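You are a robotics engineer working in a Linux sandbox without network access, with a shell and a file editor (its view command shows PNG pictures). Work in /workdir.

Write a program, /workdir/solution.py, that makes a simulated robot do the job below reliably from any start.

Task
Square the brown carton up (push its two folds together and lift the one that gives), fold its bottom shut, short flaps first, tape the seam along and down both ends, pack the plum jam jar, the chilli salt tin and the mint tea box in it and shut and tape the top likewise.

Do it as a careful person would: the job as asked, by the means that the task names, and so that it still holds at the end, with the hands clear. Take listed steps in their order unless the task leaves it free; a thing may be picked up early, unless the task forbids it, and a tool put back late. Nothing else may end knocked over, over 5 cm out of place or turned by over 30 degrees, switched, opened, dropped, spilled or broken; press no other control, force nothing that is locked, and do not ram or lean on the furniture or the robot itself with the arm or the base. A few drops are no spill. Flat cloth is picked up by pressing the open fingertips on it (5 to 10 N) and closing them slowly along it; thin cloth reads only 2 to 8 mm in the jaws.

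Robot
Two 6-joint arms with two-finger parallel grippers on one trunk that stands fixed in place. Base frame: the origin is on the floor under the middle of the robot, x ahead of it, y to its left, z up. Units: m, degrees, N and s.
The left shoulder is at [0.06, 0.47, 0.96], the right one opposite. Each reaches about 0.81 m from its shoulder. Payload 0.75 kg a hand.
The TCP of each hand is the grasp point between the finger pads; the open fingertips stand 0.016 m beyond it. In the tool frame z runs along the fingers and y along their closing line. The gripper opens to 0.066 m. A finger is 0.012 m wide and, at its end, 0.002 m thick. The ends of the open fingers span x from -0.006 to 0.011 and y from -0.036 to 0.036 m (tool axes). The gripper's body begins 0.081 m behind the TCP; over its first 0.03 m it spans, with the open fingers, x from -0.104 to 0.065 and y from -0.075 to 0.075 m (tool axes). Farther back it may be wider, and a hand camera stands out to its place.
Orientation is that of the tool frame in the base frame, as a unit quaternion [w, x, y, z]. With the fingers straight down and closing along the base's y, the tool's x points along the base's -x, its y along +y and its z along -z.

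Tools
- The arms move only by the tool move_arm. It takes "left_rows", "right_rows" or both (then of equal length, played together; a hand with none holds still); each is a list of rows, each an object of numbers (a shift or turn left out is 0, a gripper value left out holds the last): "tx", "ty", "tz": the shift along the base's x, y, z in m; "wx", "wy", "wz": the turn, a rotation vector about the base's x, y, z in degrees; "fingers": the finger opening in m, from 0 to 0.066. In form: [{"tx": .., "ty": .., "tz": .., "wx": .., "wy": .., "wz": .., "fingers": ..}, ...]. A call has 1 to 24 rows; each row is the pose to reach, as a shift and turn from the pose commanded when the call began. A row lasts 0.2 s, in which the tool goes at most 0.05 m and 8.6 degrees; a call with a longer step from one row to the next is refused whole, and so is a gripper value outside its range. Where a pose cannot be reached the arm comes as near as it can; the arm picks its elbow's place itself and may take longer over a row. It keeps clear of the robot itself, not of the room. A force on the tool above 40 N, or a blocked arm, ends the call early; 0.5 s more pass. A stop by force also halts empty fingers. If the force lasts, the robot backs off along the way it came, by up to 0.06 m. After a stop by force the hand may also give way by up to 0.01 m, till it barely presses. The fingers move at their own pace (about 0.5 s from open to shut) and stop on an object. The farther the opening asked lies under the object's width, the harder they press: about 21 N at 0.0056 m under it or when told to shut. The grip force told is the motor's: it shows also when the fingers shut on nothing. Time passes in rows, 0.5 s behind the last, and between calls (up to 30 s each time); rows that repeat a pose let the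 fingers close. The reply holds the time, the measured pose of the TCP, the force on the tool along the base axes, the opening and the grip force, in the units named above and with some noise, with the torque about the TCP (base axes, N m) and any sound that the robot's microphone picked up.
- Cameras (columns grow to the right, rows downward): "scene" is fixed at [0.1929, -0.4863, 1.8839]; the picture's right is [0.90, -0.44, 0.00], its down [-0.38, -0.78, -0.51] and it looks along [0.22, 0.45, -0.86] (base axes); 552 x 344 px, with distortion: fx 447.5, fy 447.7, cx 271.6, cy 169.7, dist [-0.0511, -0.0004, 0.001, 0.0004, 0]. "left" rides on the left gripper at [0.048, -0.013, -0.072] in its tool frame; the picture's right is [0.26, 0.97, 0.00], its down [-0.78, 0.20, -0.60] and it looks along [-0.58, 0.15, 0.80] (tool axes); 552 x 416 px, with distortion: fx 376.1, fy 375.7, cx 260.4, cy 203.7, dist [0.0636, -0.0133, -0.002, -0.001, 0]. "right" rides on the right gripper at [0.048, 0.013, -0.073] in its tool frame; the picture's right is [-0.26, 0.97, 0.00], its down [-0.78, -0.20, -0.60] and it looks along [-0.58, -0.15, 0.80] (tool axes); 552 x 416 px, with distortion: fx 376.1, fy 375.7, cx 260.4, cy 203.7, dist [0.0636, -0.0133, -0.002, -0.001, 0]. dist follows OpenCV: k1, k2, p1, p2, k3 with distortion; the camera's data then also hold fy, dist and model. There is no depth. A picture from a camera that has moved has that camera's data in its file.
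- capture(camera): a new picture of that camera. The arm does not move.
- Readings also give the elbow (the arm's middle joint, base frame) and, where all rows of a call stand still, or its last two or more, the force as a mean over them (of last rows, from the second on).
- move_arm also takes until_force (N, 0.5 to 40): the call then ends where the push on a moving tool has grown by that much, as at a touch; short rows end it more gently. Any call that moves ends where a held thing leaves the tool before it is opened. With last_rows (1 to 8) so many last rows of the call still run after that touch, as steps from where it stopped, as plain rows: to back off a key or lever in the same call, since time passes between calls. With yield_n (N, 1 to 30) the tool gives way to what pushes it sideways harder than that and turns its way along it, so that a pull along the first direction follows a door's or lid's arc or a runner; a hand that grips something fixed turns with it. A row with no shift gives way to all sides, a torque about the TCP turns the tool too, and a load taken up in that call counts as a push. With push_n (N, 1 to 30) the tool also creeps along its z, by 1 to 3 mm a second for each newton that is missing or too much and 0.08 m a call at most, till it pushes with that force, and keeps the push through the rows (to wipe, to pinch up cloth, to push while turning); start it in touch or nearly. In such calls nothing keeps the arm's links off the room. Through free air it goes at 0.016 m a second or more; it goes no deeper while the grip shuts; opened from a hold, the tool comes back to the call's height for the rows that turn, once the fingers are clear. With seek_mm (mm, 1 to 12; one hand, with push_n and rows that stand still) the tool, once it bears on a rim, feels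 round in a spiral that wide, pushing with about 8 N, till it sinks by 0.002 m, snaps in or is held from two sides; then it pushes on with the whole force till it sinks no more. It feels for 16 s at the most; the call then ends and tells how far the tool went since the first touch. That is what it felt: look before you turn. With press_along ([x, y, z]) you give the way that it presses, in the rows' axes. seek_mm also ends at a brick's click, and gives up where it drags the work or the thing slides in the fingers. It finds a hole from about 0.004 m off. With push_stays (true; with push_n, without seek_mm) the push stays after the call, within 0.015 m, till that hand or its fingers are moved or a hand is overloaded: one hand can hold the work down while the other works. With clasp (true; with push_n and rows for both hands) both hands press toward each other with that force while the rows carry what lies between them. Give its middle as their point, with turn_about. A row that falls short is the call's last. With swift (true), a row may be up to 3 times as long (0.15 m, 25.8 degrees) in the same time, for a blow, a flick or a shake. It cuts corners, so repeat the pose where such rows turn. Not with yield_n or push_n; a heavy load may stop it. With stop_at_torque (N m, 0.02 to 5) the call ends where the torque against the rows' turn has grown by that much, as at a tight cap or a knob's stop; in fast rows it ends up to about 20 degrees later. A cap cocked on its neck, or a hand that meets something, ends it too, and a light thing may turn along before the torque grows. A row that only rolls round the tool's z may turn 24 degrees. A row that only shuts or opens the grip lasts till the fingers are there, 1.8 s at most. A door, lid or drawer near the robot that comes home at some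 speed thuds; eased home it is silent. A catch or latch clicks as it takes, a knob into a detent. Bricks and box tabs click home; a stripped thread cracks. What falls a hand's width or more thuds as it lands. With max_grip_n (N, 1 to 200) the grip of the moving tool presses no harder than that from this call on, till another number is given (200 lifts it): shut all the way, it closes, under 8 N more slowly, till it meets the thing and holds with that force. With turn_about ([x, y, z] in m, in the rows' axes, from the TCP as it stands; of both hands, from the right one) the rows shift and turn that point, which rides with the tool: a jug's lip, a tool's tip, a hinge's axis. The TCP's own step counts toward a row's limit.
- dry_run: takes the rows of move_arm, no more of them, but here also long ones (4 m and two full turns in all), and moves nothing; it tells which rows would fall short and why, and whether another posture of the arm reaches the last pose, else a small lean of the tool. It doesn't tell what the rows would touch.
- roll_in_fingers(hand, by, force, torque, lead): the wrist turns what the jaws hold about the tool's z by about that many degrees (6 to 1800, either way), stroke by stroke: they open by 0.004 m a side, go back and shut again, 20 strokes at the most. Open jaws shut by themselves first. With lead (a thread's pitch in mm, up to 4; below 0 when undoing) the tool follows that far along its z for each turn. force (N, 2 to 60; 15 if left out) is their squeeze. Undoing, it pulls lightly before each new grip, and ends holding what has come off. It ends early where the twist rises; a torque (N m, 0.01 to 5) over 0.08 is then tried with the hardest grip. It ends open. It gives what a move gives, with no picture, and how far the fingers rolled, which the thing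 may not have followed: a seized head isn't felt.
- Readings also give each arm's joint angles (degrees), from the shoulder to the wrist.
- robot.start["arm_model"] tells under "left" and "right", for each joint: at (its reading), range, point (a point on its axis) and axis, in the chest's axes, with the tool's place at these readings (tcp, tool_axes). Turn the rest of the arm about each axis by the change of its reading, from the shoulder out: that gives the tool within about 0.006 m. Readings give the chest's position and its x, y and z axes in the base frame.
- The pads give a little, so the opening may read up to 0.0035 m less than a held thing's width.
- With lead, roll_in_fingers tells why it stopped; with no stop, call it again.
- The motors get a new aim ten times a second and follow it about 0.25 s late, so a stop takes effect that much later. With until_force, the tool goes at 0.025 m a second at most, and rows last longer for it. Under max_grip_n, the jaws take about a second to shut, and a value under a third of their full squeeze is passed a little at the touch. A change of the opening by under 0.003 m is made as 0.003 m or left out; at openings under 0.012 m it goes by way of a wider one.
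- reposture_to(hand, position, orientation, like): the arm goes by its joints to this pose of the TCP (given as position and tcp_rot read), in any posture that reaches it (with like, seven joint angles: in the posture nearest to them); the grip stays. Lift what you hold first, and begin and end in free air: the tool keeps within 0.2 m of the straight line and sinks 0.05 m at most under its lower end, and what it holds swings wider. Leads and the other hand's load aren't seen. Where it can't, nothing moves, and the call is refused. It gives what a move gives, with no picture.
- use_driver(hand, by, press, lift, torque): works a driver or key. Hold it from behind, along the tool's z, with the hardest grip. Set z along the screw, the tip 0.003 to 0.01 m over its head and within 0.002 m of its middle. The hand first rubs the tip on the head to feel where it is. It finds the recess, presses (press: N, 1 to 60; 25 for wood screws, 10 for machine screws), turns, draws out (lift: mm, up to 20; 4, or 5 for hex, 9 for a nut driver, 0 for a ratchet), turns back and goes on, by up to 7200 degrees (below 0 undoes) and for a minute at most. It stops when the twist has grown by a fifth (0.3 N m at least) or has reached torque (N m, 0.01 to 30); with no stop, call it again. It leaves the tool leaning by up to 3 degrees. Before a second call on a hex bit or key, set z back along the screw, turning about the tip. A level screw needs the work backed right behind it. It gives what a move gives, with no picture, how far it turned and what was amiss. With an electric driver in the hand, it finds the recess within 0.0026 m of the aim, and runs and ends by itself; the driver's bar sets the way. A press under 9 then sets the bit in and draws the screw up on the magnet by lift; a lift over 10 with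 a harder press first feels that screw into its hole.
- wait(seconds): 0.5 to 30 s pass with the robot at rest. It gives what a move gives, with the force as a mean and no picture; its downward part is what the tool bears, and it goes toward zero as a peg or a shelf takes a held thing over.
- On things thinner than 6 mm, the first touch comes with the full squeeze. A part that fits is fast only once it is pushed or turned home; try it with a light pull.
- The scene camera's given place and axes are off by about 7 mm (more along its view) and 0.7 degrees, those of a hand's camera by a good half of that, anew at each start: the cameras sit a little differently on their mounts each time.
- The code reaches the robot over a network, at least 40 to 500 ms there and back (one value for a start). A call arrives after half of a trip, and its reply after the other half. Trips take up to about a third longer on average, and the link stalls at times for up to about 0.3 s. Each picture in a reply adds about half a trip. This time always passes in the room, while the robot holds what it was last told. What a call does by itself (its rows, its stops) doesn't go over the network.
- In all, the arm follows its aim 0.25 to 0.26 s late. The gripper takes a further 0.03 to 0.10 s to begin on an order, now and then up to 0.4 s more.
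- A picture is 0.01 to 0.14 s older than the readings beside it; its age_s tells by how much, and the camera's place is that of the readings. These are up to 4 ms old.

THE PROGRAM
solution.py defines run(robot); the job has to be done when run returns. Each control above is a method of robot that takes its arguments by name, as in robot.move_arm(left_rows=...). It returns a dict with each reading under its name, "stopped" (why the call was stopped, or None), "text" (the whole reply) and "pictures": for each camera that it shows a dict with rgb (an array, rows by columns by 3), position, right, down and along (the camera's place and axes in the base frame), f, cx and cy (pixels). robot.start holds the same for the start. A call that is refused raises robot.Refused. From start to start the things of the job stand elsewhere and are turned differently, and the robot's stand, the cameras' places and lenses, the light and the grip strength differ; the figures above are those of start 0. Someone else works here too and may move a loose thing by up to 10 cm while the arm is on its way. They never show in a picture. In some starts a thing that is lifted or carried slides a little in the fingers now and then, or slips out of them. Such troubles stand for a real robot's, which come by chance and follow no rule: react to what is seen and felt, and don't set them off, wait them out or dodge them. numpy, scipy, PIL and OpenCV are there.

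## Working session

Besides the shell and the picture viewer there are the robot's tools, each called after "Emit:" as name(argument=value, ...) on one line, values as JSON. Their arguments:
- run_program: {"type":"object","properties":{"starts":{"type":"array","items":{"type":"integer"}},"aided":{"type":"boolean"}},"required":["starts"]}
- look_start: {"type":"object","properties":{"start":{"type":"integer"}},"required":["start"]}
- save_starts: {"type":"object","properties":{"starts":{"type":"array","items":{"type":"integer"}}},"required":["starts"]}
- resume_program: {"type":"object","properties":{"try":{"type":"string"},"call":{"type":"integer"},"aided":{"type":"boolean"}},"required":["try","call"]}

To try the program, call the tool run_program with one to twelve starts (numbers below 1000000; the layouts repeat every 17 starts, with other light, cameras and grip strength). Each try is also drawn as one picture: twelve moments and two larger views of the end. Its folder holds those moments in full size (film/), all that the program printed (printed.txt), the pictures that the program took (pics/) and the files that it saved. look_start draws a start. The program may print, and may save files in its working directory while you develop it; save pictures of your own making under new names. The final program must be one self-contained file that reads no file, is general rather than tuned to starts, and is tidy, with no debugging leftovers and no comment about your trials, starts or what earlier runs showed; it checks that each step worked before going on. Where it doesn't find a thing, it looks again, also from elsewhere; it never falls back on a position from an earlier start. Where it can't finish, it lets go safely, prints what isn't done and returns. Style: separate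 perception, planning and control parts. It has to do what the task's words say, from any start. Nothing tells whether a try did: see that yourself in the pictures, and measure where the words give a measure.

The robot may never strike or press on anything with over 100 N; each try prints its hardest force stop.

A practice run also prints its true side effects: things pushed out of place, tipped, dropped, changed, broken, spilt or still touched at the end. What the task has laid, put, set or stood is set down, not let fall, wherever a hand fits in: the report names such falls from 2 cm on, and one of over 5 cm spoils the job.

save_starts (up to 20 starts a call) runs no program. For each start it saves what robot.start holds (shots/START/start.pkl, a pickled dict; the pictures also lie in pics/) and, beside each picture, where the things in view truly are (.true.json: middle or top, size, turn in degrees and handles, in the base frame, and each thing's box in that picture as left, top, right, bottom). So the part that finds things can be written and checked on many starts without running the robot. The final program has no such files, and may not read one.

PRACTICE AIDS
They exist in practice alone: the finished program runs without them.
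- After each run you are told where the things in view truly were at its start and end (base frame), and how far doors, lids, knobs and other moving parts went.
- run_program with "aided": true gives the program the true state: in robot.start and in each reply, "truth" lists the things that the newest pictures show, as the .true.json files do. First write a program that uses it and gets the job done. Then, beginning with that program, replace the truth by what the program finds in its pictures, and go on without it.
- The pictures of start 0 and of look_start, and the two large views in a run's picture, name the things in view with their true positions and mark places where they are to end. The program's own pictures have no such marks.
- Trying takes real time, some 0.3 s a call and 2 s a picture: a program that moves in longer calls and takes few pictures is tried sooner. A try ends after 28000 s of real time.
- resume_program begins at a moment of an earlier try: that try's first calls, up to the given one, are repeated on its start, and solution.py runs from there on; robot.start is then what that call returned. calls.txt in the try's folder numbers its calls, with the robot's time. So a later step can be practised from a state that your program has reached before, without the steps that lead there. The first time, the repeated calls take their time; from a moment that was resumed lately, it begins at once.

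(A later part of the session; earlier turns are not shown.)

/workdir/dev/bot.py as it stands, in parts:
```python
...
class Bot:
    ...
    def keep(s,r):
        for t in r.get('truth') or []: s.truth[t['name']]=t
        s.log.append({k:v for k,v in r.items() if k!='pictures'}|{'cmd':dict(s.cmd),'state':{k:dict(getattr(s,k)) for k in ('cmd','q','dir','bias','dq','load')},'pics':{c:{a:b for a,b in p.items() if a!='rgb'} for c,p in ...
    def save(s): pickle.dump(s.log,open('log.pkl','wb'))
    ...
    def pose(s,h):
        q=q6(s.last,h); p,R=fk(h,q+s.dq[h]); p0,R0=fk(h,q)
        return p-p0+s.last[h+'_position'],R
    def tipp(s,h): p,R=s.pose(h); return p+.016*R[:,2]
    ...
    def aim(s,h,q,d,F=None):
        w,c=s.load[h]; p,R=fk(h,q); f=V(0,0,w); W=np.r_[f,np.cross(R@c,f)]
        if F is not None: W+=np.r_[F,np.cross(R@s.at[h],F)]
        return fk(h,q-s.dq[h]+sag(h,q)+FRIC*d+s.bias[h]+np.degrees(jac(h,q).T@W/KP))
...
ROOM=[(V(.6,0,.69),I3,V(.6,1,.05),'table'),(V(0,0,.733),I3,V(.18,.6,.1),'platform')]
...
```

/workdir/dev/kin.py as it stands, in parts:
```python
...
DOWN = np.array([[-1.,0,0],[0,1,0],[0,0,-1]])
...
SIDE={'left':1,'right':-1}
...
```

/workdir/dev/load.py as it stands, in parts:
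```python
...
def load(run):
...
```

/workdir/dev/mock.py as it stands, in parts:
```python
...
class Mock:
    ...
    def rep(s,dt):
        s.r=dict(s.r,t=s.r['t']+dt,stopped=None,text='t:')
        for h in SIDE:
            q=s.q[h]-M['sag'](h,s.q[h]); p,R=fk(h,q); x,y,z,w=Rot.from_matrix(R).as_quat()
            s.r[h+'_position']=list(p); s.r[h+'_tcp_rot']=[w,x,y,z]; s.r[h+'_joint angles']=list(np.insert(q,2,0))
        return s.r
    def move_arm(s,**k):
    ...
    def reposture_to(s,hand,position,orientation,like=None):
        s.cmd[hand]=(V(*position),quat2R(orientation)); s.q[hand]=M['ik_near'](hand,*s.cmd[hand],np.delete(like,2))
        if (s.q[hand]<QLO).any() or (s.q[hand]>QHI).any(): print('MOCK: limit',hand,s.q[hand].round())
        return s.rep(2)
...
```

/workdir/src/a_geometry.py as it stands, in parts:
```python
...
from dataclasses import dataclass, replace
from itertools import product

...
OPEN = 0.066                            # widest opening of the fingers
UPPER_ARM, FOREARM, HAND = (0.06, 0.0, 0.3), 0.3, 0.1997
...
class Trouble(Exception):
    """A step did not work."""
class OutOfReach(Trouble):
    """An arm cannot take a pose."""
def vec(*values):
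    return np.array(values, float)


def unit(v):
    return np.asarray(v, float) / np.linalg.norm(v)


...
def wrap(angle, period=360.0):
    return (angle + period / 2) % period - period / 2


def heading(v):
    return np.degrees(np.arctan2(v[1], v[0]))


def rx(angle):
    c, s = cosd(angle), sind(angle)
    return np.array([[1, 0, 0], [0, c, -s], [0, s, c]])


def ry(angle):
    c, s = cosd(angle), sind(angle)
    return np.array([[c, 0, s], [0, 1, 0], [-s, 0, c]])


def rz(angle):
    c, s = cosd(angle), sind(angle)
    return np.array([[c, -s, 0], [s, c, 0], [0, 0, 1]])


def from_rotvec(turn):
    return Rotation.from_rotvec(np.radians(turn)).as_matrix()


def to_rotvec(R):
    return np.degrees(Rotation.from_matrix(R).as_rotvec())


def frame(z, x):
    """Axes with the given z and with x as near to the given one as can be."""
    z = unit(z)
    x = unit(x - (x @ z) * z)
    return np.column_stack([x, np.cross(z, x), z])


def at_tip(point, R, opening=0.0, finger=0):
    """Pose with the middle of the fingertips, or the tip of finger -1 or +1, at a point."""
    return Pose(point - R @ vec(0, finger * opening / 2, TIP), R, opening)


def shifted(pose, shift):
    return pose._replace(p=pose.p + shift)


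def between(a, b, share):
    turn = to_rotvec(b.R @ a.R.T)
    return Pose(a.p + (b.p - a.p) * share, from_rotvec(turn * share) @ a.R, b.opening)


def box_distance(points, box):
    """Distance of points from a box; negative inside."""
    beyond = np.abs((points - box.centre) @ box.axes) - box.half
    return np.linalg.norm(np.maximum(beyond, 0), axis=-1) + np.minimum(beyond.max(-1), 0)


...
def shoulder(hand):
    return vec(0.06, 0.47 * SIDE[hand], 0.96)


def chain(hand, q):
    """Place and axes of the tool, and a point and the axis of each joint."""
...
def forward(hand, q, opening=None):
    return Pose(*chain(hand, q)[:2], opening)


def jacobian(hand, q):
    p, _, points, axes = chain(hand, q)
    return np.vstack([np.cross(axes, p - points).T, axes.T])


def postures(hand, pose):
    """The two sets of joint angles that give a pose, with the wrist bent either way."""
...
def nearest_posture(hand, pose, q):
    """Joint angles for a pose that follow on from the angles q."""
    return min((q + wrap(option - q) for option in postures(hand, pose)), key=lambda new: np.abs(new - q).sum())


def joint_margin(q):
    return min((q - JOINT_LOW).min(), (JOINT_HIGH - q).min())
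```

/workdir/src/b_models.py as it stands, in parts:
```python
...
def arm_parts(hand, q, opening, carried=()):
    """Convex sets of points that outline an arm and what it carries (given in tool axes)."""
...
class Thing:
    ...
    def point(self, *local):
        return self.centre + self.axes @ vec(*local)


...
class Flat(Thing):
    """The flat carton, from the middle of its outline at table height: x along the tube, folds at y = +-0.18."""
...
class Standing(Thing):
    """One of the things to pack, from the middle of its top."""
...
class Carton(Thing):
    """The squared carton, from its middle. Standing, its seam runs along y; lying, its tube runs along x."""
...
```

View /workdir/tmp/m.png

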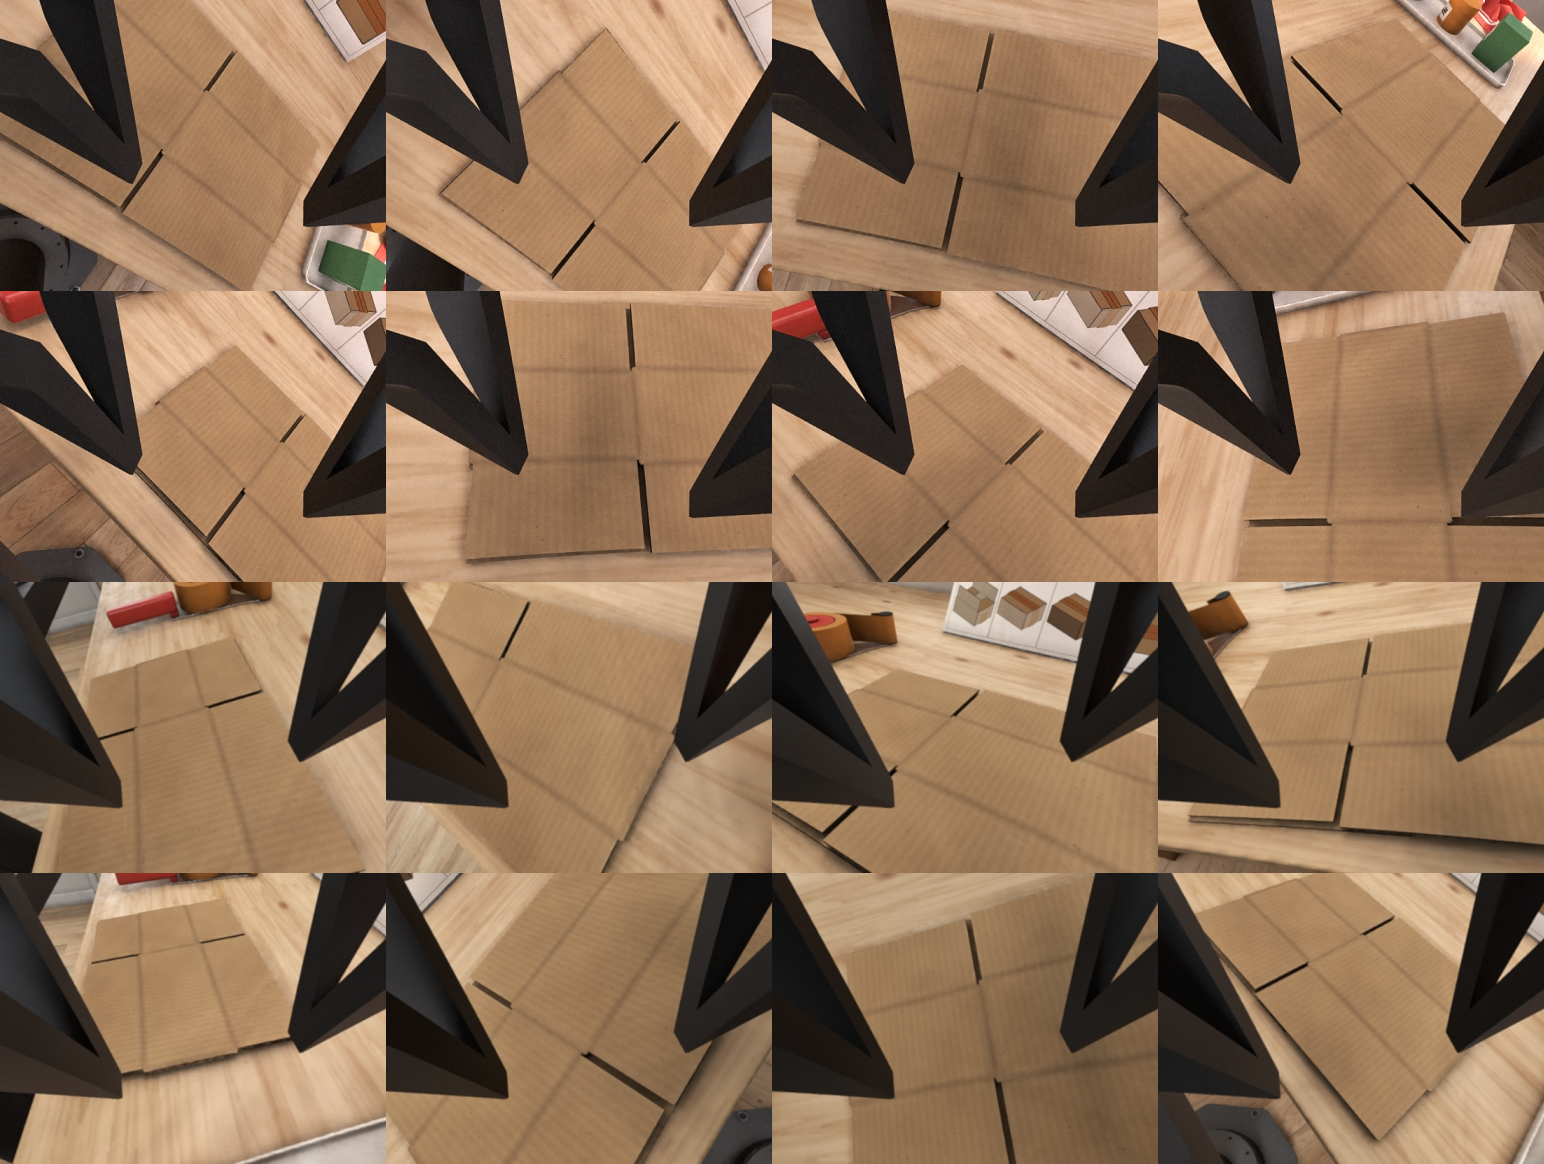

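```bash
cd /workdir; cat > src/d_planning.py <<'E'


# ======================================================================================
# Planning
# ======================================================================================

REACH = 0.598                                   # of the wrist from the shoulder, short of a straight arm
PARKED = vec(-45, -20, 112, 0, 88, -20)         # clear of the scene camera's view of the table
ASIDE = vec(0, -20, 112, 0, 88, 0)              # clear of its view of the carton
BACK_OF_TABLE = Box(vec(0.83, 0.1, 0.95), np.eye(3), vec(0.2, 0.3, 0.25))
WORK = Carton(vec(0.38, 0.015, MIDDLE_HEIGHT["bottom up"]), -43, "bottom up")
GUN_REST = Gun(vec(0.56, 0.39, GUN_HEIGHT), 0)

Load = namedtuple("Load", "weight centre contact parts")        # in tool axes
NO_LOAD = Load(0.0, 0 * Z, TIP * Z, ())


def reachable(hand, pose):
    """The pose, leant towards the shoulder about the fingertips as far as the reach demands."""
    tip = pose.p + TIP * pose.R[:, 2]
    axis = unit(np.cross(pose.R[:, 2], tip - shoulder(hand)))
    for lean in np.arange(0, 25, 0.5):
        leant = at_tip(tip, from_rotvec(axis * lean) @ pose.R, pose.opening)
        if np.linalg.norm(leant.p - HAND * leant.R[:, 2] - shoulder(hand)) <= REACH:
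            return leant
    raise OutOfReach(f"the {hand} arm cannot reach {np.round(pose.p, 3)}")


def sample_motion(start, steps, speed, turn):
    """Rows of (joint angles, opening) for each hand, in straight lines through steps of poses."""
    rows, q = [], dict(start)
    origin = {hand: forward(hand, q[hand]) for hand in q}
    for step in steps:
        count = 1 + int(max(max(np.linalg.norm(pose.p - origin[hand].p) / speed,
                                np.linalg.norm(to_rotvec(pose.R @ origin[hand].R.T)) / turn)
                            for hand, pose in step.items()) - 1e-6)
        for index in range(1, count + 1):
            for hand, pose in step.items():
                q[hand] = nearest_posture(hand, reachable(hand, between(origin[hand], pose, index / count)), q[hand])
                if joint_margin(q[hand]) < 0:
                    raise OutOfReach(f"a joint of the {hand} arm would meet its limit")
            rows.append({hand: (q[hand], pose.opening) for hand, pose in step.items()})
        origin.update(step)
    return rows


def joint_line(hand, start, end):
    """Joint angles from start to end, in steps that the tool can make in a row."""
    way = [forward(hand, start + (end - start) * share).p for share in np.linspace(0, 1, 9)]
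    turn = np.linalg.norm(np.abs(end - start) @ [[1, 0, 0], [0, 1, 0], [0, 1, 0], [0, 0, 1], [0, 1, 0], [0, 0, 1]])
    count = 1 + int(max(np.linalg.norm(np.diff(way, axis=0), axis=1).max() * 8 / 0.042, turn / 8))
    return [start + (end - start) * index / count for index in range(1, count + 1)]


def clearance(parts, boxes, other=None):
    """Least distance of an arm's parts from boxes and from a tree of the other arm's points."""
    points = np.concatenate(parts)
    least = min(box_distance(points, box).min() for box in boxes)
    return least if other is None else min(least, other.query(points, distance_upper_bound=0.06)[0].min() - 0.012)


def find_route(hand, start, end, opening, load, boxes, other):
    """Joint angles that lead an arm from start to end, clear of the boxes and of the other arm."""
    def room(q):
        return clearance(arm_parts(hand, q, opening, load.parts), boxes, other)

    def ways_out(q):
        pose, ways = forward(hand, q, opening), [[q]]
        for shift in (0.05 * Z, 0.11 * Z, 0.18 * Z, -0.07 * pose.R[:, 2]):
            try:
                rows = sample_motion({hand: q}, [{hand: shifted(pose, shift)}], 0.03, 7)
                ways.append([q] + [row[hand][0] for row in rows])
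            except OutOfReach:
                pass
        ways += [way + joint_line(hand, way[-1], way[-1] - vec(lift, 0, 0, 0, 0, 0)[[1, 0, 2, 3, 4, 5]])
                 for way in (ways[0], ways[-1]) for lift in (15, 32)]
        need = min(0.015, room(q) - 0.003)
        return [way for way in ways if all(room(angles) >= need for angles in way[1:])], need

    (outs, need_out), (ins, need_in) = ways_out(start), ways_out(end)
    options = [(out, joint_line(hand, out[-1], back[-1]), back) for out in outs for back in ins]
    options += [(out, joint_line(hand, out[-1], ASIDE) + joint_line(hand, ASIDE, back[-1]), back)
                for out in outs for back in ins]
    for out, middle, back in sorted(options, key=lambda option: sum(map(len, option))):
        needs = np.minimum(0.02, 0.005 + np.minimum(need_out + 0.004 * np.arange(len(middle)) - 0.005,
                                                    need_in + 0.004 * np.arange(len(middle))[::-1] - 0.005))
        if all(room(q) >= need for q, need in zip(middle, needs)):
            return out[1:] + middle + back[-2::-1]
    raise Trouble(f"no free way for the {hand} arm")


def looking(hand, target, R, distance):
    """Pose whose camera sees a point between the open fingers."""
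    side = SIDE[hand]
    return Pose(target - R @ (vec(0.048, -0.013 * side, -0.072) + distance * unit((-0.62, 0.13 * side, 0.78))), R, OPEN)


def calibration_pose(hand, flat, sway, pitch, roll, distance):
    """A view of the flat carton, with the tool turned from upright in the plane of the arm."""
    side = SIDE[hand]
    R = rz(heading(flat.centre - shoulder(hand))) @ rx(side * sway) @ ry(pitch) @ rz(side * roll) @ DOWN
    return looking(hand, flat.point(0, 0.02, 0), R, distance)
E
cat > src/e_control.py <<'E'


# ======================================================================================
# Control
# ======================================================================================

FRICTION = vec(0.2, 0.7, 0.4, 0.2, 0.14, 0.33)      # degrees by which each joint trails its aim
STIFFNESS = vec(100, 265, 227, 25, 50, 12)          # N m for a radian


def sag(hand, q):
    """How far the arm's own weight turns each joint, with the opposite sign."""
    _, R, joints, axes = chain(hand, q)
    upper, fore, tool = rz(-SIDE[hand] * q[0]) @ ry(q[1]), unit(joints[3] - joints[2]), R[:, 2]
    levers = np.array([0 * Z, 1.13 * upper[:, 2] + 0.12 * upper[:, 0] + 0.52 * fore + 0.2 * tool,
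                       0.53 * fore + 0.1 * tool, 0.64 * tool - 0.06 * R[:, 0], 0.33 * tool - 0.04 * R[:, 0], 0 * Z])
    return (axes * np.cross(levers, Z)).sum(1)


@dataclass
class Arm:
    """What an arm was last told, and what is known of its errors and its load."""
    hand: str
    goal: np.ndarray                    # true joint angles aimed at
    opening: float
    offsets: np.ndarray                 # true less read joint angles
    way: np.ndarray                     # the way each joint last moved, from -1 to 1
    bias: np.ndarray                    # correction learnt in this posture
    load: Load = NO_LOAD
    sent: Pose = None                   # pose last commanded
    sure: bool = False                  # whether that pose is known exactly

    def command(self, q, way, push=0 * Z):
        """Pose to command so that the soft arm comes to rest at q and pushes with that force."""
        R, weight = forward(self.hand, q).R, self.load.weight * Z
        moment = np.cross(R @ self.load.centre, weight) + np.cross(R @ self.load.contact, push)
        give = np.degrees(jacobian(self.hand, q).T @ np.r_[weight + push, moment] / STIFFNESS)
        return forward(self.hand, q - self.offsets + sag(self.hand, q) + FRICTION * way + self.bias + give)


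class Arms:
    """Moves both arms by true poses."""

    def __init__(self, robot):
        self.robot, self.reply, self.heard = robot, robot.start, ""
        self.arm = {hand: Arm(hand, self.read(hand), self.width(hand), *np.zeros((3, 6))) for hand in SIDE}
        for arm in self.arm.values():
            arm.sent = arm.command(arm.goal, arm.way)

    def read(self, hand):
        return np.delete(self.reply[hand + "_joint angles"], 2)

    def joints(self, hand):
        return self.read(hand) + self.arm[hand].offsets

    def width(self, hand):
        return self.reply[hand + "_gripper_width"]

    def force(self, hand):
        return vec(*self.reply[hand + "_contact_force"])

    def pose(self, hand):
        return forward(hand, self.joints(hand), self.width(hand))

    def goal(self, hand):
        return forward(hand, self.arm[hand].goal, self.arm[hand].opening)

    def parts(self, hand):
        return arm_parts(hand, self.joints(hand), self.width(hand), self.arm[hand].load.parts)

    def set_offsets(self, hand, offsets):
        arm = self.arm[hand]
        arm.goal, arm.offsets = arm.goal + offsets - arm.offsets, offsets

    def note(self, reply):
        self.reply = reply
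        self.heard += "".join(line for line in reply["text"].split("\n") if line.startswith("heard"))

    def wait(self, seconds):
        self.note(self.robot.wait(seconds=seconds))

    def play(self, rows, push=None, **options):
        """Sends rows of (joint angles, opening), split where a row would be too long."""
        orders = []
        state = {hand: replace(self.arm[hand]) for hand in rows[0]}
        for row in rows:
            before, state = state, {hand: replace(arm) for hand, arm in state.items()}
            for hand, arm in state.items():
                q, arm.opening = row[hand]
                arm.way, arm.goal = np.clip(arm.way + (q - arm.goal) / 0.15, -1, 1), q
                arm.sent = arm.command(q, arm.way, (push or {}).get(hand, 0 * Z))
            count = 1 + int(max(max(np.linalg.norm(arm.sent.p - before[hand].sent.p) / 0.048,
                                    np.linalg.norm(to_rotvec(arm.sent.R @ before[hand].sent.R.T)) / 8.3)
                                for hand, arm in state.items()))
            orders += [{hand: replace(arm, sent=between(before[hand].sent, arm.sent, index / count))
                        for hand, arm in state.items()} for index in range(1, count + 1)]
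        for first in range(0, len(orders), 21):
            self.send(orders[first:first + 21], options)

    def send(self, orders, options):
        keys = ("tx", "ty", "tz", "wx", "wy", "wz", "fingers")
        rows = {}
        for hand in orders[0]:
            origin = self.arm[hand].sent
            rows[hand + "_rows"] = [
                dict(zip(keys, map(float, (*arm.sent.p - origin.p, *to_rotvec(arm.sent.R @ origin.R.T), arm.opening))))
                for arm in (order[hand] for order in orders)]
        self.note(self.robot.move_arm(**rows, **options))
        self.arm.update(orders[-1])
        if self.reply["stopped"] or "out of reach" in self.reply["text"]:
            for hand in orders[0]:
                arm = self.arm[hand]
                arm.goal, arm.sure = self.joints(hand), False
                arm.sent = arm.command(arm.goal, arm.way)
            raise Trouble(f"a move was cut short: {self.reply['stopped'] or 'out of reach'}")

    def follow(self, steps, speed=0.035, turn=7, push=None, **options):
        """Takes the hands through steps of poses, at so many metres and degrees a row."""
        start = {hand: self.arm[hand].goal for hand in steps[0]}
        self.play(sample_motion(start, steps, speed, turn), push, **options)

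    def move(self, hand, *poses, push=None, **options):
        self.follow([{hand: pose} for pose in poses], push=None if push is None else {hand: push}, **options)

    def shift(self, shifts, **options):
        self.follow([{hand: shifted(self.goal(hand), shift) for hand, shift in shifts.items()}], **options)

    def grip(self, hands, opening, **options):
        self.play([{hand: (self.arm[hand].goal, opening) for hand in hands}], **options)

    def settle(self, *hands):
        """Works off what the joints lack of their aim. For free air only."""
        for _ in range(3):
            late = [hand for hand in hands if np.linalg.norm(self.pose(hand).p - self.goal(hand).p) > 0.0015]
            if not late:
                return
            for hand in late:
                arm = self.arm[hand]
                lack = arm.goal - self.joints(hand)
                lack[np.abs(lack) < 0.06] = 0
                arm.way = np.where(lack, np.sign(lack), arm.way)
                arm.bias = np.clip(arm.bias + 0.8 * lack, -0.8, 0.8)
            self.play([{hand: (self.arm[hand].goal, self.arm[hand].opening) for hand in late}])

    def reposture(self, hand, q):
        """Goes to joint angles by an absolute command, after which the commanded pose is known again."""
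        arm = self.arm[hand]
        way = np.sign(q - arm.goal)
        arm.bias = np.zeros(6)
        sent = arm.command(q, way)
        x, y, z, w = map(float, Rotation.from_matrix(sent.R).as_quat())
        self.note(self.robot.reposture_to(hand=hand, position=sent.p.tolist(), orientation=[w, x, y, z],
                                          like=np.insert(q, 2, 0).tolist()))
        self.arm[hand] = replace(arm, goal=q, way=way, sent=sent, sure=not self.reply["stopped"])
        if self.reply["stopped"]:
            raise Trouble(f"a move was cut short: {self.reply['stopped']}")

    def travel(self, targets, boxes):
        """Takes each hand round the boxes to a pose or to joint angles; together where they keep apart."""
        places = {hand: arm.goal for hand, arm in self.arm.items()}
        openings = {hand: getattr(targets.get(hand), "opening", arm.opening) for hand, arm in self.arm.items()}

        def points(hand, q):
            return np.concatenate(arm_parts(hand, q, openings[hand], self.arm[hand].load.parts))

        routes = {}
        for hand, target in targets.items():
            end = postures(hand, reachable(hand, target))[0] if isinstance(target, Pose) else target
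            if joint_margin(end) < 0:
                raise OutOfReach(f"a joint of the {hand} arm would meet its limit")
            other = RIGHT if hand == LEFT else LEFT
            routes[hand] = find_route(hand, places[hand], end, openings[hand], self.arm[hand].load,
                                      ROOM + boxes, cKDTree(points(other, places[other])))
            places[hand], self.arm[hand].bias = end, np.zeros(6)
        rows = [{hand: (route[min(index, len(route) - 1)], openings[hand]) for hand, route in routes.items()}
                for index in range(max(map(len, routes.values())))]
        if len(routes) == 1 or all(cKDTree(points(LEFT, row[LEFT][0])).query(
                points(RIGHT, row[RIGHT][0]), distance_upper_bound=0.025)[0].min() > 0.025 for row in rows):
            self.play(rows)
        else:
            for hand, route in routes.items():
                self.play([{hand: (q, openings[hand])} for q in route])
E
cat > dev/lib.py <<'E'
import glob,pickle,json,os,sys,time
for f in sorted(glob.glob('/workdir/src/[a-f]_*.py')): exec(compile(open(f).read(),f,'exec'))
np.set_printoptions(precision=3,suppress=True,linewidth=200)
def truths(n):
    T={}
    for f in glob.glob(f'/workdir/shots/{n}/pics/*.true.json'):
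        t=json.load(open(f)); T.update({a['name']:a for a in (t if isinstance(t,list) else t['things'])})
    return T
def true_flat(T):
    for k,d in (('back wall',-.075),('left wall',.105),('right wall',-.105)):
        w=T.get('brown carton '+k)
        if w:
            yaw=heading(-vec(*w['axis'])); return Flat(vec(*w['centre'][:2],TABLE)-rz(yaw)@vec(0,d,0),yaw)
def true_gun(T):
    g=T.get('red tape gun')
    if g: return Gun(vec(*g['centre'])+rz(g['yaw'])@vec(.1415,-.0505,0),g['yaw'])
def true_items(T):
    return {i.name:Standing(vec(*T[i.name]['centre'][:2],T[i.name]['foot_top_z'][1]),wrap(T[i.name]['yaw'],90),i) for i in ITEMS if i.name in T}
def save(ims,cols=3,scale=1.,out='/workdir/tmp/m.png'):
    ims=[cv2.resize(np.ascontiguousarray(i),None,fx=scale,fy=scale,interpolation=cv2.INTER_CUBIC if scale>1 else cv2.INTER_AREA) for i in ims]
    h=max(i.shape[0] for i in ims); w=max(i.shape[1] for i in ims); W=np.zeros((h*((len(ims)+cols-1)//cols),w*min(cols,len(ims)),3),'u1')
    for k,i in enumerate(ims): W[k//cols*h:k//cols*h+i.shape[0],k%cols*w:k%cols*w+i.shape[1]]=i if i.ndim==3 else i[...,None]
    cv2.imwrite(out,W[...,::-1])
def start(n): return pickle.load(open(f'/workdir/shots/{n}/start.pkl','rb'))
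E
python3 - <<'E'
exec(open('/workdir/dev/lib.py').read())
print(forward(LEFT,PARKED).p,forward(LEFT,ASIDE).p)
for n in range(17):
    T=truths(n); f=true_flat(T); g=true_gun(T); s=start(n); it=true_items(T)
    print(n,f and (f.centre[:2],round(f.yaw)),g and (g.centre[:2],g.yaw),[(k[-3:],*v.centre[:2]) for k,v in it.items()].__repr__().replace('np.float64',''),np.round(s['pictures']['scene']['position'],2),round(s['pictures']['scene']['f']),[round(s[h+'_joint angles'][5]) for h in SIDE])
E
```

```text
[0.239 0.649 1.052] [0.314 0.47  1.052]
0 (array([0.464, 0.045]), 0) (array([0.647, 0.35 ]), 0.0) [('jar', (0.482), (-0.24)), ('tin', (0.572), (-0.246)), ('box', (0.662), (-0.252))] [ 0.19 -0.49  1.88] 448 [94, 86]
1 (array([0.411, 0.045]), -7) (array([0.652, 0.337]), 12.0) [('jar', (0.562), (-0.233)), ('tin', (0.472), (-0.235)), ('box', (0.382), (-0.237))] [ 0.32 -0.11  1.73] 429 [84, 95]
2 (array([0.4  , 0.062]), 1) (array([0.625, 0.41 ]), 19.0) [('jar', (0.282), (-0.224)), ('tin', (0.372), (-0.228)), ('box', (0.462), (-0.232))] [ 0.15 -0.13  1.7 ] 360 [95, 94]
3 (array([0.314, 0.045]), 0) None [('jar', (0.255), (-0.26)), ('tin', (0.345), (-0.26)), ('box', (0.435), (-0.26))] [0.04 0.07 1.74] 375 [100, 86]
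4 (array([ 0.397, -0.021]), 3) None [('jar', (0.55), (-0.265)), ('tin', (0.463), (-0.285)), ('box', (0.375), (-0.305))] [ 0.2  -0.15  1.71] 343 [100, 89]
5 (array([0.367, 0.099]), -9) (array([0.564, 0.361]), -8.0) [('jar', (0.368), (-0.236)), ('tin', (0.458), (-0.23)), ('box', (0.548), (-0.225))] [ 0.   -0.25  2.03] 448 [84, 98]
6 (array([0.364, 0.045]), 0) None [('jar', (0.478), (-0.245)), ('tin', (0.389), (-0.232)), ('box', (0.3), (-0.219))] [0.04 0.03 1.72] 396 [88, 92]
7 (array([0.429, 0.075]), 81) (array([0.481, 0.384]), 23.0) [('jar', (0.253), (-0.251)), ('tin', (0.335), (-0.288)), ('box', (0.418), (-0.324))] [ 0.1  -0.09  1.71] 382 [92, 91]
8 (array([0.334, 0.055]), -19) (array([0.559, 0.34 ]), -22.0) [('jar', (0.368), (-0.227)), ('tin', (0.456), (-0.246)), ('box', (0.545), (-0.264))] [ 0.26 -0.14  1.72] 401 [88, 86]
9 (array([ 0.414, -0.005]), 0) (array([0.598, 0.299]), 0.0) [('jar', (0.583), (-0.303)), ('tin', (0.494), (-0.313)), ('box', (0.404), (-0.324))] [ 0.27 -0.07  1.78] 340 [87, 80]
10 (array([ 0.381, -0.021]), -11) (array([0.594, 0.268]), -3.0) [('jar', (0.274), (-0.305)), ('tin', (0.364), (-0.293)), ('box', (0.453), (-0.281))] [ 0.33 -0.2   1.73] 380 [87, 80]
11 (array([0.468, 0.128]), -2) None [('jar', (0.646), (-0.296)), ('tin', (0.557), (-0.282)), ('box', (0.468), (-0.268))] [0.41 0.21 1.78] 285 [93, 90]
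12 (array([0.457, 0.005]), 0) None [('jar', (0.616), (-0.231)), ('tin', (0.528), (-0.25)), ('box', (0.439), (-0.268))] [ 0.23 -0.37  1.99] 448 [92, 92]
13 (array([ 0.389, -0.009]), -23) None [('jar', (0.592), (-0.313)), ('tin', (0.502), (-0.307)), ('box', (0.412), (-0.301))] [ 0.31 -0.12  1.69] 385 [96, 80]
14 (array([0.454, 0.022]), 7) (array([0.663, 0.359]), 12.0) [('jar', (0.391), (-0.254)), ('tin', (0.481), (-0.254)), ('box', (0.571), (-0.255))] [ 0.24 -0.4   1.86] 448 [93, 78]
15 (array([0.411, 0.102]), 80) (array([0.509, 0.236]), -2.0) [('jar', (0.612), (-0.292)), ('tin', (0.522), (-0.292)), ('box', (0.432), (-0.292))] [ 0.19 -0.31  1.7 ] 424 [86, 82]
16 (array([0.414, 0.011]), 0) None [('jar', (0.371), (-0.257)), ('tin', (0.461), (-0.258)), ('box', (0.551), (-0.259))] [ 0.35 -0.12  1.78] 368 [84, 81]
```

```bash
cd /workdir; cat > dev/design.py <<'E'
exec(open('/workdir/dev/lib.py').read())
flats=[true_flat(truths(n)) for n in range(17)]
def cam(h,q):
    P=forward(h,q); return P.p+P.R@vec(.048,-.013*SIDE[h],-.072),P.R
def info(h,q,f):
    c,R=cam(h,q); p,_,pts,ax=chain(h,q); t=f.centre
    J=np.zeros((6,28)); o=0 if h==LEFT else 12
    J[:3,o:o+6]=np.cross(ax,t-pts).T*np.pi/180*1e3; J[3:,o:o+6]=ax.T
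    J[:3,o+6:o+9]=R; J[:3,o+9:o+12]=np.cross(R.T,t-c).T*np.pi/180*1e3; J[3:,o+9:o+12]=R
    J[0,24]=J[1,25]=J[2,26]=J[5,27]=-1
    d=unit(t-c); F=frame(d,X+.1*Y); W=np.zeros((6,6)); W[:3,:3]=np.diag([1/.8,1/.8,1/1.3])@F.T; W[3:,3:]=np.diag([1/.3,1/.3,1/.15])@F.T
    J=W@J; return J.T@J
prior=np.diag(1/np.r_[[1,1,1,3,3,3],[3]*3,[.4]*3,[1,1,1,3,3,3],[3]*3,[.4]*3,100,100,.5,10]**2)
work={LEFT:[(vec(.35,.08,.75),ry(-45)@rz(90)@DOWN,0),(vec(.36,.35,.77),ry(-25)@rz(180)@DOWN,0),(vec(.36,.05,.9),rz(-43)@ry(-35)@DOWN,0),(vec(.33,-.05,1.08),rz(-43)@rx(-51)@rz(90)@DOWN,.15)],
 RIGHT:[(vec(.43,-.15,.75),rx(18)@DOWN,0),(vec(.5,-.28,.8),ry(-15)@DOWN,0),(vec(.4,.02,.85),rz(-43)@ry(62)@DOWN,0),(vec(.42,.06,.81),rz(47)@ry(-25)@DOWN,0)]}
G=[]
for h in SIDE:
    for p,R,e in work[h]:
        q=postures(h,reachable(h,Pose(p,R,0)))[0]; p,R,pts,ax=chain(h,q); g=np.zeros((3,28)); o=0 if h==LEFT else 12; g[:,o:o+6]=np.cross(ax,p-e*Z-pts).T*np.pi/180*1e3; G.append(g)
G=np.vstack(G)
C=[]
for v in product((-45,-30,-15,0,15,30,45),(-55,-40,-25,-10,5,20),(-120,-90,-60,-30,0,30,60,90,120),(.27,.36)):
    I=[];ok=True;Q=[]
    for f in [flats[k] for k in (0,3,11,15,10,12)]:
        H=0
        for h in SIDE:
            P=calibration_pose(h,f,*v); d=unit(f.centre-(P.p+P.R@vec(.048,0,-.072)))
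            if d[2]>-.7 or P.p[2]<.88 or np.linalg.norm(P.p-HAND*P.R[:,2]-shoulder(h))>.615: ok=False;break
            q=postures(h,reachable(h,P))[0]
            if joint_margin(q)<12 or q[4]<22 or clearance(arm_parts(h,q,OPEN),ROOM+[BACK_OF_TABLE])<.035: ok=False;break
            H=H+info(h,q,f); Q.append(q)
        if not ok: break
        I.append(H)
    if ok: C.append((v,np.array(I),Q[0]))
print(len(C))
def cost(H): return np.sqrt(np.einsum('ij,kjl,il->',G,np.linalg.inv(H+prior),G)/len(H)/8)
for N in (5,6,7,8):
    S=[]
    for k in range(N): S.append(min(C,key=lambda c:cost(sum(s[1] for s in S)+c[1])))
    for it in range(3):
        for k in range(N): S[k]=min(C,key=lambda c:cost(sum(s[1] for j,s in enumerate(S) if j!=k)+c[1]))
    H=sum(s[1] for s in S); print(N,cost(H),np.sqrt(np.diag(np.linalg.inv(H[0]+prior)))[[0,1,2,3,4,5,6,7,8,24,25,26,27]].round(2))
    if N in(6,7):
        for s in sorted(S,key=lambda s:s[2][5]): print('   ',s[0],s[2].round())
E
time python3 dev/design.py
```

```text
33
5 1.7362230795046416 [0.13 0.19 0.21 0.09 0.1  0.43 0.87 0.85 1.05 1.28 1.27 0.48 0.18]
6 1.5764802022407647 [0.12 0.18 0.19 0.08 0.08 0.42 0.78 0.79 0.99 1.16 1.13 0.47 0.16]
    (15, -25, -90, 0.27) [ 39.  20. 103. -20.  32. -86.]
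    (45, -55, -120, 0.36) [  60.   -0.  133. -107.   38.  -41.]
    (45, -10, -60, 0.36) [ 69.  17.  97. -46.  79. -27.]
    (-45, -10, 30, 0.36) [18. 18. 99. 45. 81. -9.]
    (-15, -25, 60, 0.36) [ 56.   5. 112.  16.  36.  62.]
    (-45, -40, 120, 0.36) [21. 21. 90. 64. 59. 80.]
7 1.4729822877332455 [0.11 0.17 0.17 0.08 0.07 0.42 0.74 0.75 0.95 1.06 1.05 0.46 0.15]
    (15, -25, -90, 0.27) [ 39.  20. 103. -20.  32. -86.]
    (45, -55, -120, 0.36) [  60.   -0.  133. -107.   38.  -41.]
    (45, -10, -60, 0.36) [ 69.  17.  97. -46.  79. -27.]
    (-45, -10, 30, 0.36) [18. 18. 99. 45. 81. -9.]
    (-45, -55, 90, 0.36) [ 30.  -1. 136. 107.  40.   8.]
    (-15, -25, 60, 0.36) [ 56.   5. 112.  16.  36.  62.]
    (-45, -40, 120, 0.36) [21. 21. 90. 64. 59. 80.]
8 1.3887423769597924 [0.1  0.15 0.16 0.08 0.08 0.42 0.76 0.72 0.86 1.01 0.99 0.46 0.14]
real	0m1.753s
user	0m1.886s
sys	0m0.060s
```

```bash
cd /workdir; python3 - <<'E'
s=open('src/d_planning.py').read()
i=s.index('def calibration_pose')
s=s[:i]+'''def calibration_postures(hand, flat, count=7):
    """Postures as unlike each other as can be from which a hand's camera sees the flat carton, in a short round."""
    options = []
    for sway, pitch, roll, distance in product(range(-45, 46, 15), range(-50, 21, 14), range(-120, 121, 30),
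                                               (0.27, 0.35)):
        R = rz(heading(flat.centre - shoulder(hand))) @ rx(sway) @ ry(pitch) @ rz(roll) @ DOWN
        pose = looking(hand, flat.point(0, 0.015, 0), R, distance)
        if pose.p[2] - flat.centre[2] < 0.7 * distance - 0.045:
            continue
        if np.linalg.norm(pose.p - HAND * R[:, 2] - shoulder(hand)) < REACH - 0.01:
            q = postures(hand, pose)[0]
            if (abs(q[3]) < 75 and 25 < q[4] < 112 and abs(q[5]) < 100
                    and clearance(arm_parts(hand, q, OPEN), ROOM + [BACK_OF_TABLE]) > 0.04):
                options.append(q)
    if len(options) < count:
        raise Trouble(f"the {hand} hand cannot get a good view of the carton")
    options = np.array(options)
    scaled = options / vec(25, 25, 35, 45, 30, 70)
    chosen = [np.linalg.norm(scaled - scaled.mean(0), axis=1).argmax()]
    while len(chosen) < count:
        chosen.append(np.linalg.norm(scaled[:, None] - scaled[chosen], axis=2).min(1).argmax())
    return min(permutations(options[chosen]),
               key=lambda order: np.abs(np.diff([ASIDE, *order, ASIDE], axis=0)).max(1).sum())
'''
open('src/d_planning.py','w').write(s)
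s=open('src/a_geometry.py').read().replace('import product','import permutations, product'); open('src/a_geometry.py','w').write(s)
s=open('dev/design.py').read(); i=s.index('C=[]')
open('dev/design.py','w').write(s[:i]+'''def cost(H): return np.sqrt(np.einsum('ij,kjl,il->',G,np.linalg.inv(H+prior),G)/len(H)/8)
for n,f in enumerate(flats):
    t=time.time(); Q={h:calibration_postures(h,f) for h in SIDE}
    print(n,'%.2f'%cost(sum(info(h,q,f) for h in SIDE for q in Q[h])[None]),'%.1fs'%(time.time()-t),[np.ptp(Q[h],axis=0).round() for h in SIDE])
''')
E
python3 dev/design.py
```

```text
0 1.52 0.2s [array([ 47.,  40.,  67., 149.,  79., 175.]), array([ 31.,  38.,  59., 113.,  71., 169.])]
1 1.55 0.2s [array([ 36.,  57.,  86., 128.,  75., 179.]), array([ 33.,  40.,  70., 121.,  59., 172.])]
2 1.53 0.2s [array([ 36.,  50.,  81., 131.,  81., 192.]), array([ 35.,  41.,  64., 119.,  60., 174.])]
3 1.52 0.2s [array([ 45.,  64.,  93., 136.,  81., 186.]), array([ 39.,  42.,  69., 145.,  83., 192.])]
4 1.49 0.2s [array([ 40.,  43.,  64., 147.,  80., 193.]), array([ 47.,  46.,  69., 149.,  82., 184.])]
5 1.44 0.2s [array([ 49.,  61., 103., 128.,  78., 187.]), array([ 35.,  35.,  67., 124.,  72., 185.])]
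6 1.44 0.2s [array([ 40.,  61.,  96., 129.,  82., 178.]), array([ 40.,  40.,  72., 127.,  83., 174.])]
7 1.50 0.2s [array([ 44.,  56.,  87., 130.,  80., 155.]), array([ 34.,  35.,  64., 117.,  67., 176.])]
8 1.47 0.2s [array([ 43.,  65.,  94., 128.,  80., 165.]), array([ 41.,  40.,  71., 128.,  82., 173.])]
9 1.41 0.2s [array([ 47.,  48.,  76., 147.,  80., 184.]), array([ 42.,  47.,  70., 130.,  66., 175.])]
10 1.44 0.2s [array([ 47.,  48.,  75., 149.,  79., 184.]), array([ 48.,  49.,  74., 109.,  77., 171.])]
11 1.59 0.2s [array([ 45.,  59.,  94., 137.,  84., 175.]), array([ 25.,  20.,  47., 136.,  42., 196.])]
12 1.66 0.2s [array([ 40.,  38.,  70., 142.,  83., 177.]), array([ 24.,  32.,  68., 134.,  62., 161.])]
13 1.42 0.2s [array([ 47.,  51.,  80., 133.,  78., 184.]), array([ 46.,  48.,  74., 147.,  81., 185.])]
14 1.51 0.2s [array([ 46.,  42.,  69., 146.,  80., 176.]), array([ 37.,  39.,  69., 120.,  66., 168.])]
15 1.44 0.2s [array([ 54.,  60.,  85., 135.,  78., 172.]), array([ 35.,  37.,  63., 113.,  78., 169.])]
16 1.55 0.2s [array([ 48.,  50.,  77., 134.,  78., 183.]), array([ 34.,  37.,  68., 127.,  68., 176.])]
```

```bash
cd /workdir; cat > dev/rec.py <<'E'


# ---- development harness ----
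import pickle, traceback, glob, os, time
np.set_printoptions(precision=4, suppress=True, linewidth=200)
class Rec:
    def __init__(s, robot):
        s.r = robot; s.start = robot.start; s.Refused = robot.Refused; s.log = []; s.truth = {}; s.fresh = {}; s.calls = 0; s.last = robot.start; s.see(robot.start); s.extra = lambda: None
    def see(s, r):
        if r.get('truth'):
            s.fresh = {t['name']: t for t in r['truth']}; s.truth.update(s.fresh)
    def __getattr__(s, name):
        def call(**k):
            r = getattr(s.r, name)(**k); s.calls += 1; s.see(r)
            if name == 'capture':
                p = r['pictures'][k['camera']]
                s.log.append(dict(camera=k['camera'], picture={a: b for a, b in p.items() if a != 'rgb'}, jpg=cv2.imencode('.png', p['rgb'])[1], reply={a: b for a, b in s.last.items() if a != 'pictures'}, truth=r.get('truth'), extra=s.extra()))
            else:
                s.last = r
                odd = [l[:170] for l in r['text'].split('\n') if not l.startswith(('left_', 'right_', 'chest', 't:', 'left joints', 'right joints', 'stops so', 'heard: rip'))]
                if odd: print('   !', r['t'], odd)
            return r
        return call
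    def save(s): pickle.dump(s.log, open('log.pkl', 'wb'))
E
cat > dev/mock2.py <<'E'
class Mock:
    class Refused(Exception): pass
    def __init__(s,n):
        s.start=start(n); s.start['truth']=list(truths(n).values()); s.r=dict(s.start)
        s.q={h:np.delete(s.r[h+'_joint angles'],2) for h in SIDE}; s.cmd={h:forward(h,s.q[h]+sag(h,s.q[h])) for h in SIDE}; s.w={h:OPEN for h in SIDE}
    def rep(s,dt):
        s.r=dict(s.r,t=s.r['t']+dt,stopped=None,text='t:')
        for h in SIDE:
            q=s.q[h]-sag(h,s.q[h]); s.r[h+'_joint angles']=list(np.insert(q,2,0)); s.r[h+'_gripper_width']=s.w[h]
        return s.r
    def move_arm(s,**k):
        for h in SIDE:
            o=s.cmd[h]
            for r in k.get(h+'_rows') or []:
                c=Pose(o.p+vec(r['tx'],r['ty'],r['tz']),from_rotvec([r['wx'],r['wy'],r['wz']])@o.R,0); assert 0<=r['fingers']<=.066
                assert np.linalg.norm(c.p-s.cmd[h].p)<.05 and np.linalg.norm(to_rotvec(c.R@s.cmd[h].R.T))<8.6
                s.cmd[h]=c; q=nearest_posture(h,c,s.q[h]); s.w[h]=r['fingers']
                if np.abs(q-s.q[h]).max()>20: print('MOCK: jump',h,s.q[h].round(),q.round())
                s.q[h]=q
        n=len(k.get('left_rows') or k.get('right_rows')); assert n<=24
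        return s.rep(.2*n+.6)
    def reposture_to(s,hand,position,orientation,like):
        w,x,y,z=orientation; s.cmd[hand]=Pose(vec(*position),Rotation.from_quat([x,y,z,w]).as_matrix(),0); s.q[hand]=nearest_posture(hand,s.cmd[hand],np.delete(like,2))
        return s.rep(2)
    def wait(s,seconds): return s.rep(seconds)
    def capture(s,camera): s.rep(.3); return {'pictures':{camera:s.start['pictures'][camera]},'truth':s.r.get('truth')}
E
cat > dev/collect.py <<'E'
def run(robot):
    robot = Rec(robot)
    try:
        a = Arms(robot); low = [Box(vec(.5, 0, .78), np.eye(3), vec(.3, .6, .04)), BACK_OF_TABLE]
        a.travel({h: PARKED for h in SIDE}, low)
        for h in SIDE: a.reposture(h, PARKED)
        robot.capture(camera='scene'); T = robot.truth
        for k, d in (('back wall', -.075), ('left wall', .105), ('right wall', -.105)):
            w = T.get('brown carton ' + k)
            if w: yaw = heading(-vec(*w['axis'])); flat = Flat(vec(*w['centre'][:2], TABLE) - rz(yaw) @ vec(0, d, 0), yaw)
        for h in SIDE:
            for q in calibration_postures(h, flat):
                a.travel({h: q}, low); robot.capture(camera=h)
            a.travel({h: ASIDE}, low)
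        robot.capture(camera='scene')
        if 'red tape gun' in T:
            g = T['red tape gun']; A = rz(g['yaw']); R = A @ ry(-25) @ DOWN @ rz(180); p = vec(*g['handles'][0]) + A @ vec(.04, 0, 0)
            a.travel({LEFT: looking(LEFT, vec(*g['centre']), A @ ry(-5) @ DOWN @ rz(180), .3)}, low); robot.capture(camera=LEFT)
            a.travel({LEFT: Pose(p + .1 * Z, R, OPEN)}, low); robot.capture(camera=LEFT)
        for i in ITEMS:
            if i.name in T:
                t = T[i.name]; a.travel({RIGHT: Pose(vec(*t['centre'][:2], t['foot_top_z'][1] + .07), rz(wrap(t['yaw'], 90)) @ ry(-10) @ DOWN, OPEN)}, low); robot.capture(camera=RIGHT)
        robot.capture(camera='scene')
        print('t', a.reply['t'])
    except Exception: print(traceback.format_exc()[-500:])
    robot.save()
E
cat src/[a-e]_*.py dev/rec.py dev/collect.py > solution.py
cat > dev/m0.py <<'E'
exec(open('/workdir/dev/lib.py').read()); exec(open('/workdir/dev/mock2.py').read()); exec(open('/workdir/dev/rec.py').read()); exec(open('/workdir/dev/collect.py').read())
os.chdir('/workdir/tmp/mock')
for n in range(17): t=time.time(); print(n,end=' '); run(Mock(n)); print('   %.1f'%(time.time()-t))
E
python3 dev/m0.py
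```

```text
0 Traceback (most recent call last):
  File "<string>", line 18, in run
  File "/workdir/src/e_control.py", line 170, in travel
    raise OutOfReach(f"a joint of the {hand} arm would meet its limit")
OutOfReach: a joint of the left arm would meet its limit

   3.5
1 t 107.59999999999994
   4.5
2 t 99.39999999999995
   4.7
3 t 93.19999999999993
   4.0
4 t 91.99999999999994
   4.1
5 Traceback (most recent call last):
  File "<string>", line 18, in run
  File "/workdir/src/e_control.py", line 170, in travel
    raise OutOfReach(f"a joint of the {hand} arm would meet its limit")
OutOfReach: a joint of the left arm would meet its limit

   3.7
6 t 96.99999999999994
   3.9
7 t 98.39999999999996
   4.4
8 t 108.39999999999996
   4.6
9 
  File "/workdir/src/e_control.py", line 179, in travel
    self.play(rows)
    ~~~~~~~~~^^^^^^
  File "/workdir/src/e_control.py", line 98, in play
    self.send(orders[first:first + 21], options)
    ~~~~~~~~~^^^^^^^^^^^^^^^^^^^^^^^^^^^^^^^^^^^
  File "/workdir/src/e_control.py", line 108, in send
    self.note(self.robot.move_arm(**rows, **options))
              ~~~~~~~~~~~~~~~~~~~^^^^^^^^^^^^^^^^^^^
  File "<string>", line 14, in call
  File "<string>", line 15, in move_arm
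AssertionError

   0.3
10 t 103.19999999999993
   4.3
11 
  File "/workdir/src/e_control.py", line 179, in travel
    self.play(rows)
    ~~~~~~~~~^^^^^^
  File "/workdir/src/e_control.py", line 98, in play
    self.send(orders[first:first + 21], options)
    ~~~~~~~~~^^^^^^^^^^^^^^^^^^^^^^^^^^^^^^^^^^^
  File "/workdir/src/e_control.py", line 108, in send
    self.note(self.robot.move_arm(**rows, **options))
              ~~~~~~~~~~~~~~~~~~~^^^^^^^^^^^^^^^^^^^
  File "<string>", line 14, in call
  File "<string>", line 15, in move_arm
AssertionError

   0.3
12 t 89.79999999999995
   3.9
13 t 94.19999999999997
   4.2
14 t 103.19999999999995
   4.4
15 t 103.39999999999998
   4.5
16 
  File "/workdir/src/e_control.py", line 179, in travel
    self.play(rows)
    ~~~~~~~~~^^^^^^
  File "/workdir/src/e_control.py", line 98, in play
    self.send(orders[first:first + 21], options)
    ~~~~~~~~~^^^^^^^^^^^^^^^^^^^^^^^^^^^^^^^^^^^
  File "/workdir/src/e_control.py", line 108, in send
    self.note(self.robot.move_arm(**rows, **options))
              ~~~~~~~~~~~~~~~~~~~^^^^^^^^^^^^^^^^^^^
  File "<string>", line 14, in call
  File "<string>", line 15, in move_arm
AssertionError

   0.4
```

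```bash
cd /workdir; python3 - <<'E'
exec(open('/workdir/dev/lib.py').read())
m=start(9)['arm_model']; print(m['left'].keys()); print([j['range'] for j in m['left']['joints']])
s=open('src/e_control.py').read().replace("Arm(hand, self.read(hand), self.width(hand), *np","Arm(hand, self.read(hand), OPEN, *np"); open('src/e_control.py','w').write(s)
s=open('dev/collect.py').read().replace("A = rz(g['yaw']);","A = rz(max(g['yaw'], heading(vec(*g['handles'][0]) - shoulder(LEFT)) + 18));"); open('dev/collect.py','w').write(s)
E
cat src/[a-e]_*.py dev/rec.py dev/collect.py > solution.py; python3 dev/m0.py 2>&1 | tr '\n' ' '
```

```text
dict_keys(['at', 'range', 'point', 'axis', 'slides', 'tcp', 'tool_axes'])
0 Traceback (most recent call last):   File "<string>", line 18, in run   File "/workdir/src/e_control.py", line 170, in travel     raise OutOfReach(f"a joint of the {hand} arm would meet its limit") OutOfReach: a joint of the left arm would meet its limit     3.4 1 t 107.59999999999994    4.2 2 t 99.39999999999995    4.3 3 t 93.19999999999993    3.8 4 t 91.99999999999994    3.8 5 Traceback (most recent call last):   File "<string>", line 18, in run   File "/workdir/src/e_control.py", line 170, in travel     raise OutOfReach(f"a joint of the {hand} arm would meet its limit") OutOfReach: a joint of the left arm would meet its limit     3.2 6 t 96.99999999999994    3.6 7 t 98.39999999999996    4.0 8 t 108.39999999999996    4.1 9    File "/workdir/src/e_control.py", line 179, in travel     self.play(rows)     ~~~~~~~~~^^^^^^   File "/workdir/src/e_control.py", line 98, in play     self.send(orders[first:first + 21], options)     ~~~~~~~~~^^^^^^^^^^^^^^^^^^^^^^^^^^^^^^^^^^^   File "/workdir/src/e_control.py", line 108, in send     self.note(self.robot.move_arm(**rows, **options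))               ~~~~~~~~~~~~~~~~~~~^^^^^^^^^^^^^^^^^^^   File "<string>", line 14, in call   File "<string>", line 15, in move_arm AssertionError     0.3 10 t 103.19999999999993    4.1 11    File "/workdir/src/e_control.py", line 179, in travel     self.play(rows)     ~~~~~~~~~^^^^^^   File "/workdir/src/e_control.py", line 98, in play     self.send(orders[first:first + 21], options)     ~~~~~~~~~^^^^^^^^^^^^^^^^^^^^^^^^^^^^^^^^^^^   File "/workdir/src/e_control.py", line 108, in send     self.note(self.robot.move_arm(**rows, **options))               ~~~~~~~~~~~~~~~~~~~^^^^^^^^^^^^^^^^^^^   File "<string>", line 14, in call   File "<string>", line 15, in move_arm AssertionError     0.3 12 t 89.79999999999995    3.7 13 t 94.19999999999997    3.9 14 t 103.19999999999995    4.1 15 t 103.39999999999998    4.2 16    File "/workdir/src/e_control.py", line 179, in travel     self.play(rows)     ~~~~~~~~~^^^^^^   File "/workdir/src/e_control.py", line 98, in play     self.send(orders[first:first + 21], options)     ~~~~~~~~~^^^^^^^^^^^^^^^^^^^^^^^^^^^^^^^^^^^   File "/workdir/src/e_control.py", line 108, in send     self.note(self.robot.move_arm(**rows, **options))               ~~~~~~~~~~~~~~~~~~~^^^^^^^^^^^^^^^^^^^   File "<string>", line 14, in call   File "<string>", line 15, in move_arm AssertionError     0.3 Traceback (most recent call last):
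  File "<stdin>", line 2, in <module>
KeyError: 'joints'
```

```bash
cd /workdir; python3 - <<'E'
exec(open('/workdir/dev/lib.py').read())
print(start(9)['arm_model']['left']['range'])
s=open('src/e_control.py').read().replace("Arm(hand, self.read(hand), self.width(hand), *np","Arm(hand, self.read(hand), OPEN, *np"); open('src/e_control.py','w').write(s)
s=open('dev/collect.py').read().replace("A = rz(g['yaw']);","A = rz(max(g['yaw'], heading(vec(*g['handles'][0]) - shoulder(LEFT)) + 18));").replace('[-500:]','[-150:]'); open('dev/collect.py','w').write(s)
E
cat src/[a-e]_*.py dev/rec.py dev/collect.py > solution.py; python3 dev/m0.py 2>&1 | tr '\n' ' ' | cut -c1-700
```

```text
[[-175.0, 175.0], [-104.0, 70.0], [0.0, 0.0], [2.0, 178.0], [-175.0, 175.0], [-105.0, 126.0], [-175.0, 175.0]]
0 t 103.19999999999993    4.2 1 t 107.59999999999994    4.3 2 t 99.39999999999995    4.0 3 t 93.19999999999993    3.8 4 t 91.99999999999994    3.9 5 t 103.19999999999996    4.0 6 t 96.99999999999994    3.7 7 t 98.39999999999996    4.1 8 t 108.19999999999997    4.0 9 t 107.19999999999993    4.1 10 t 103.19999999999993    4.2 11 t 88.99999999999997    3.9 12 t 89.79999999999995    3.9 13 t 94.19999999999997    3.9 14 t 103.19999999999995    4.1 15 t 103.39999999999998    4.3 16 t 89.19999999999996    3.8 
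```

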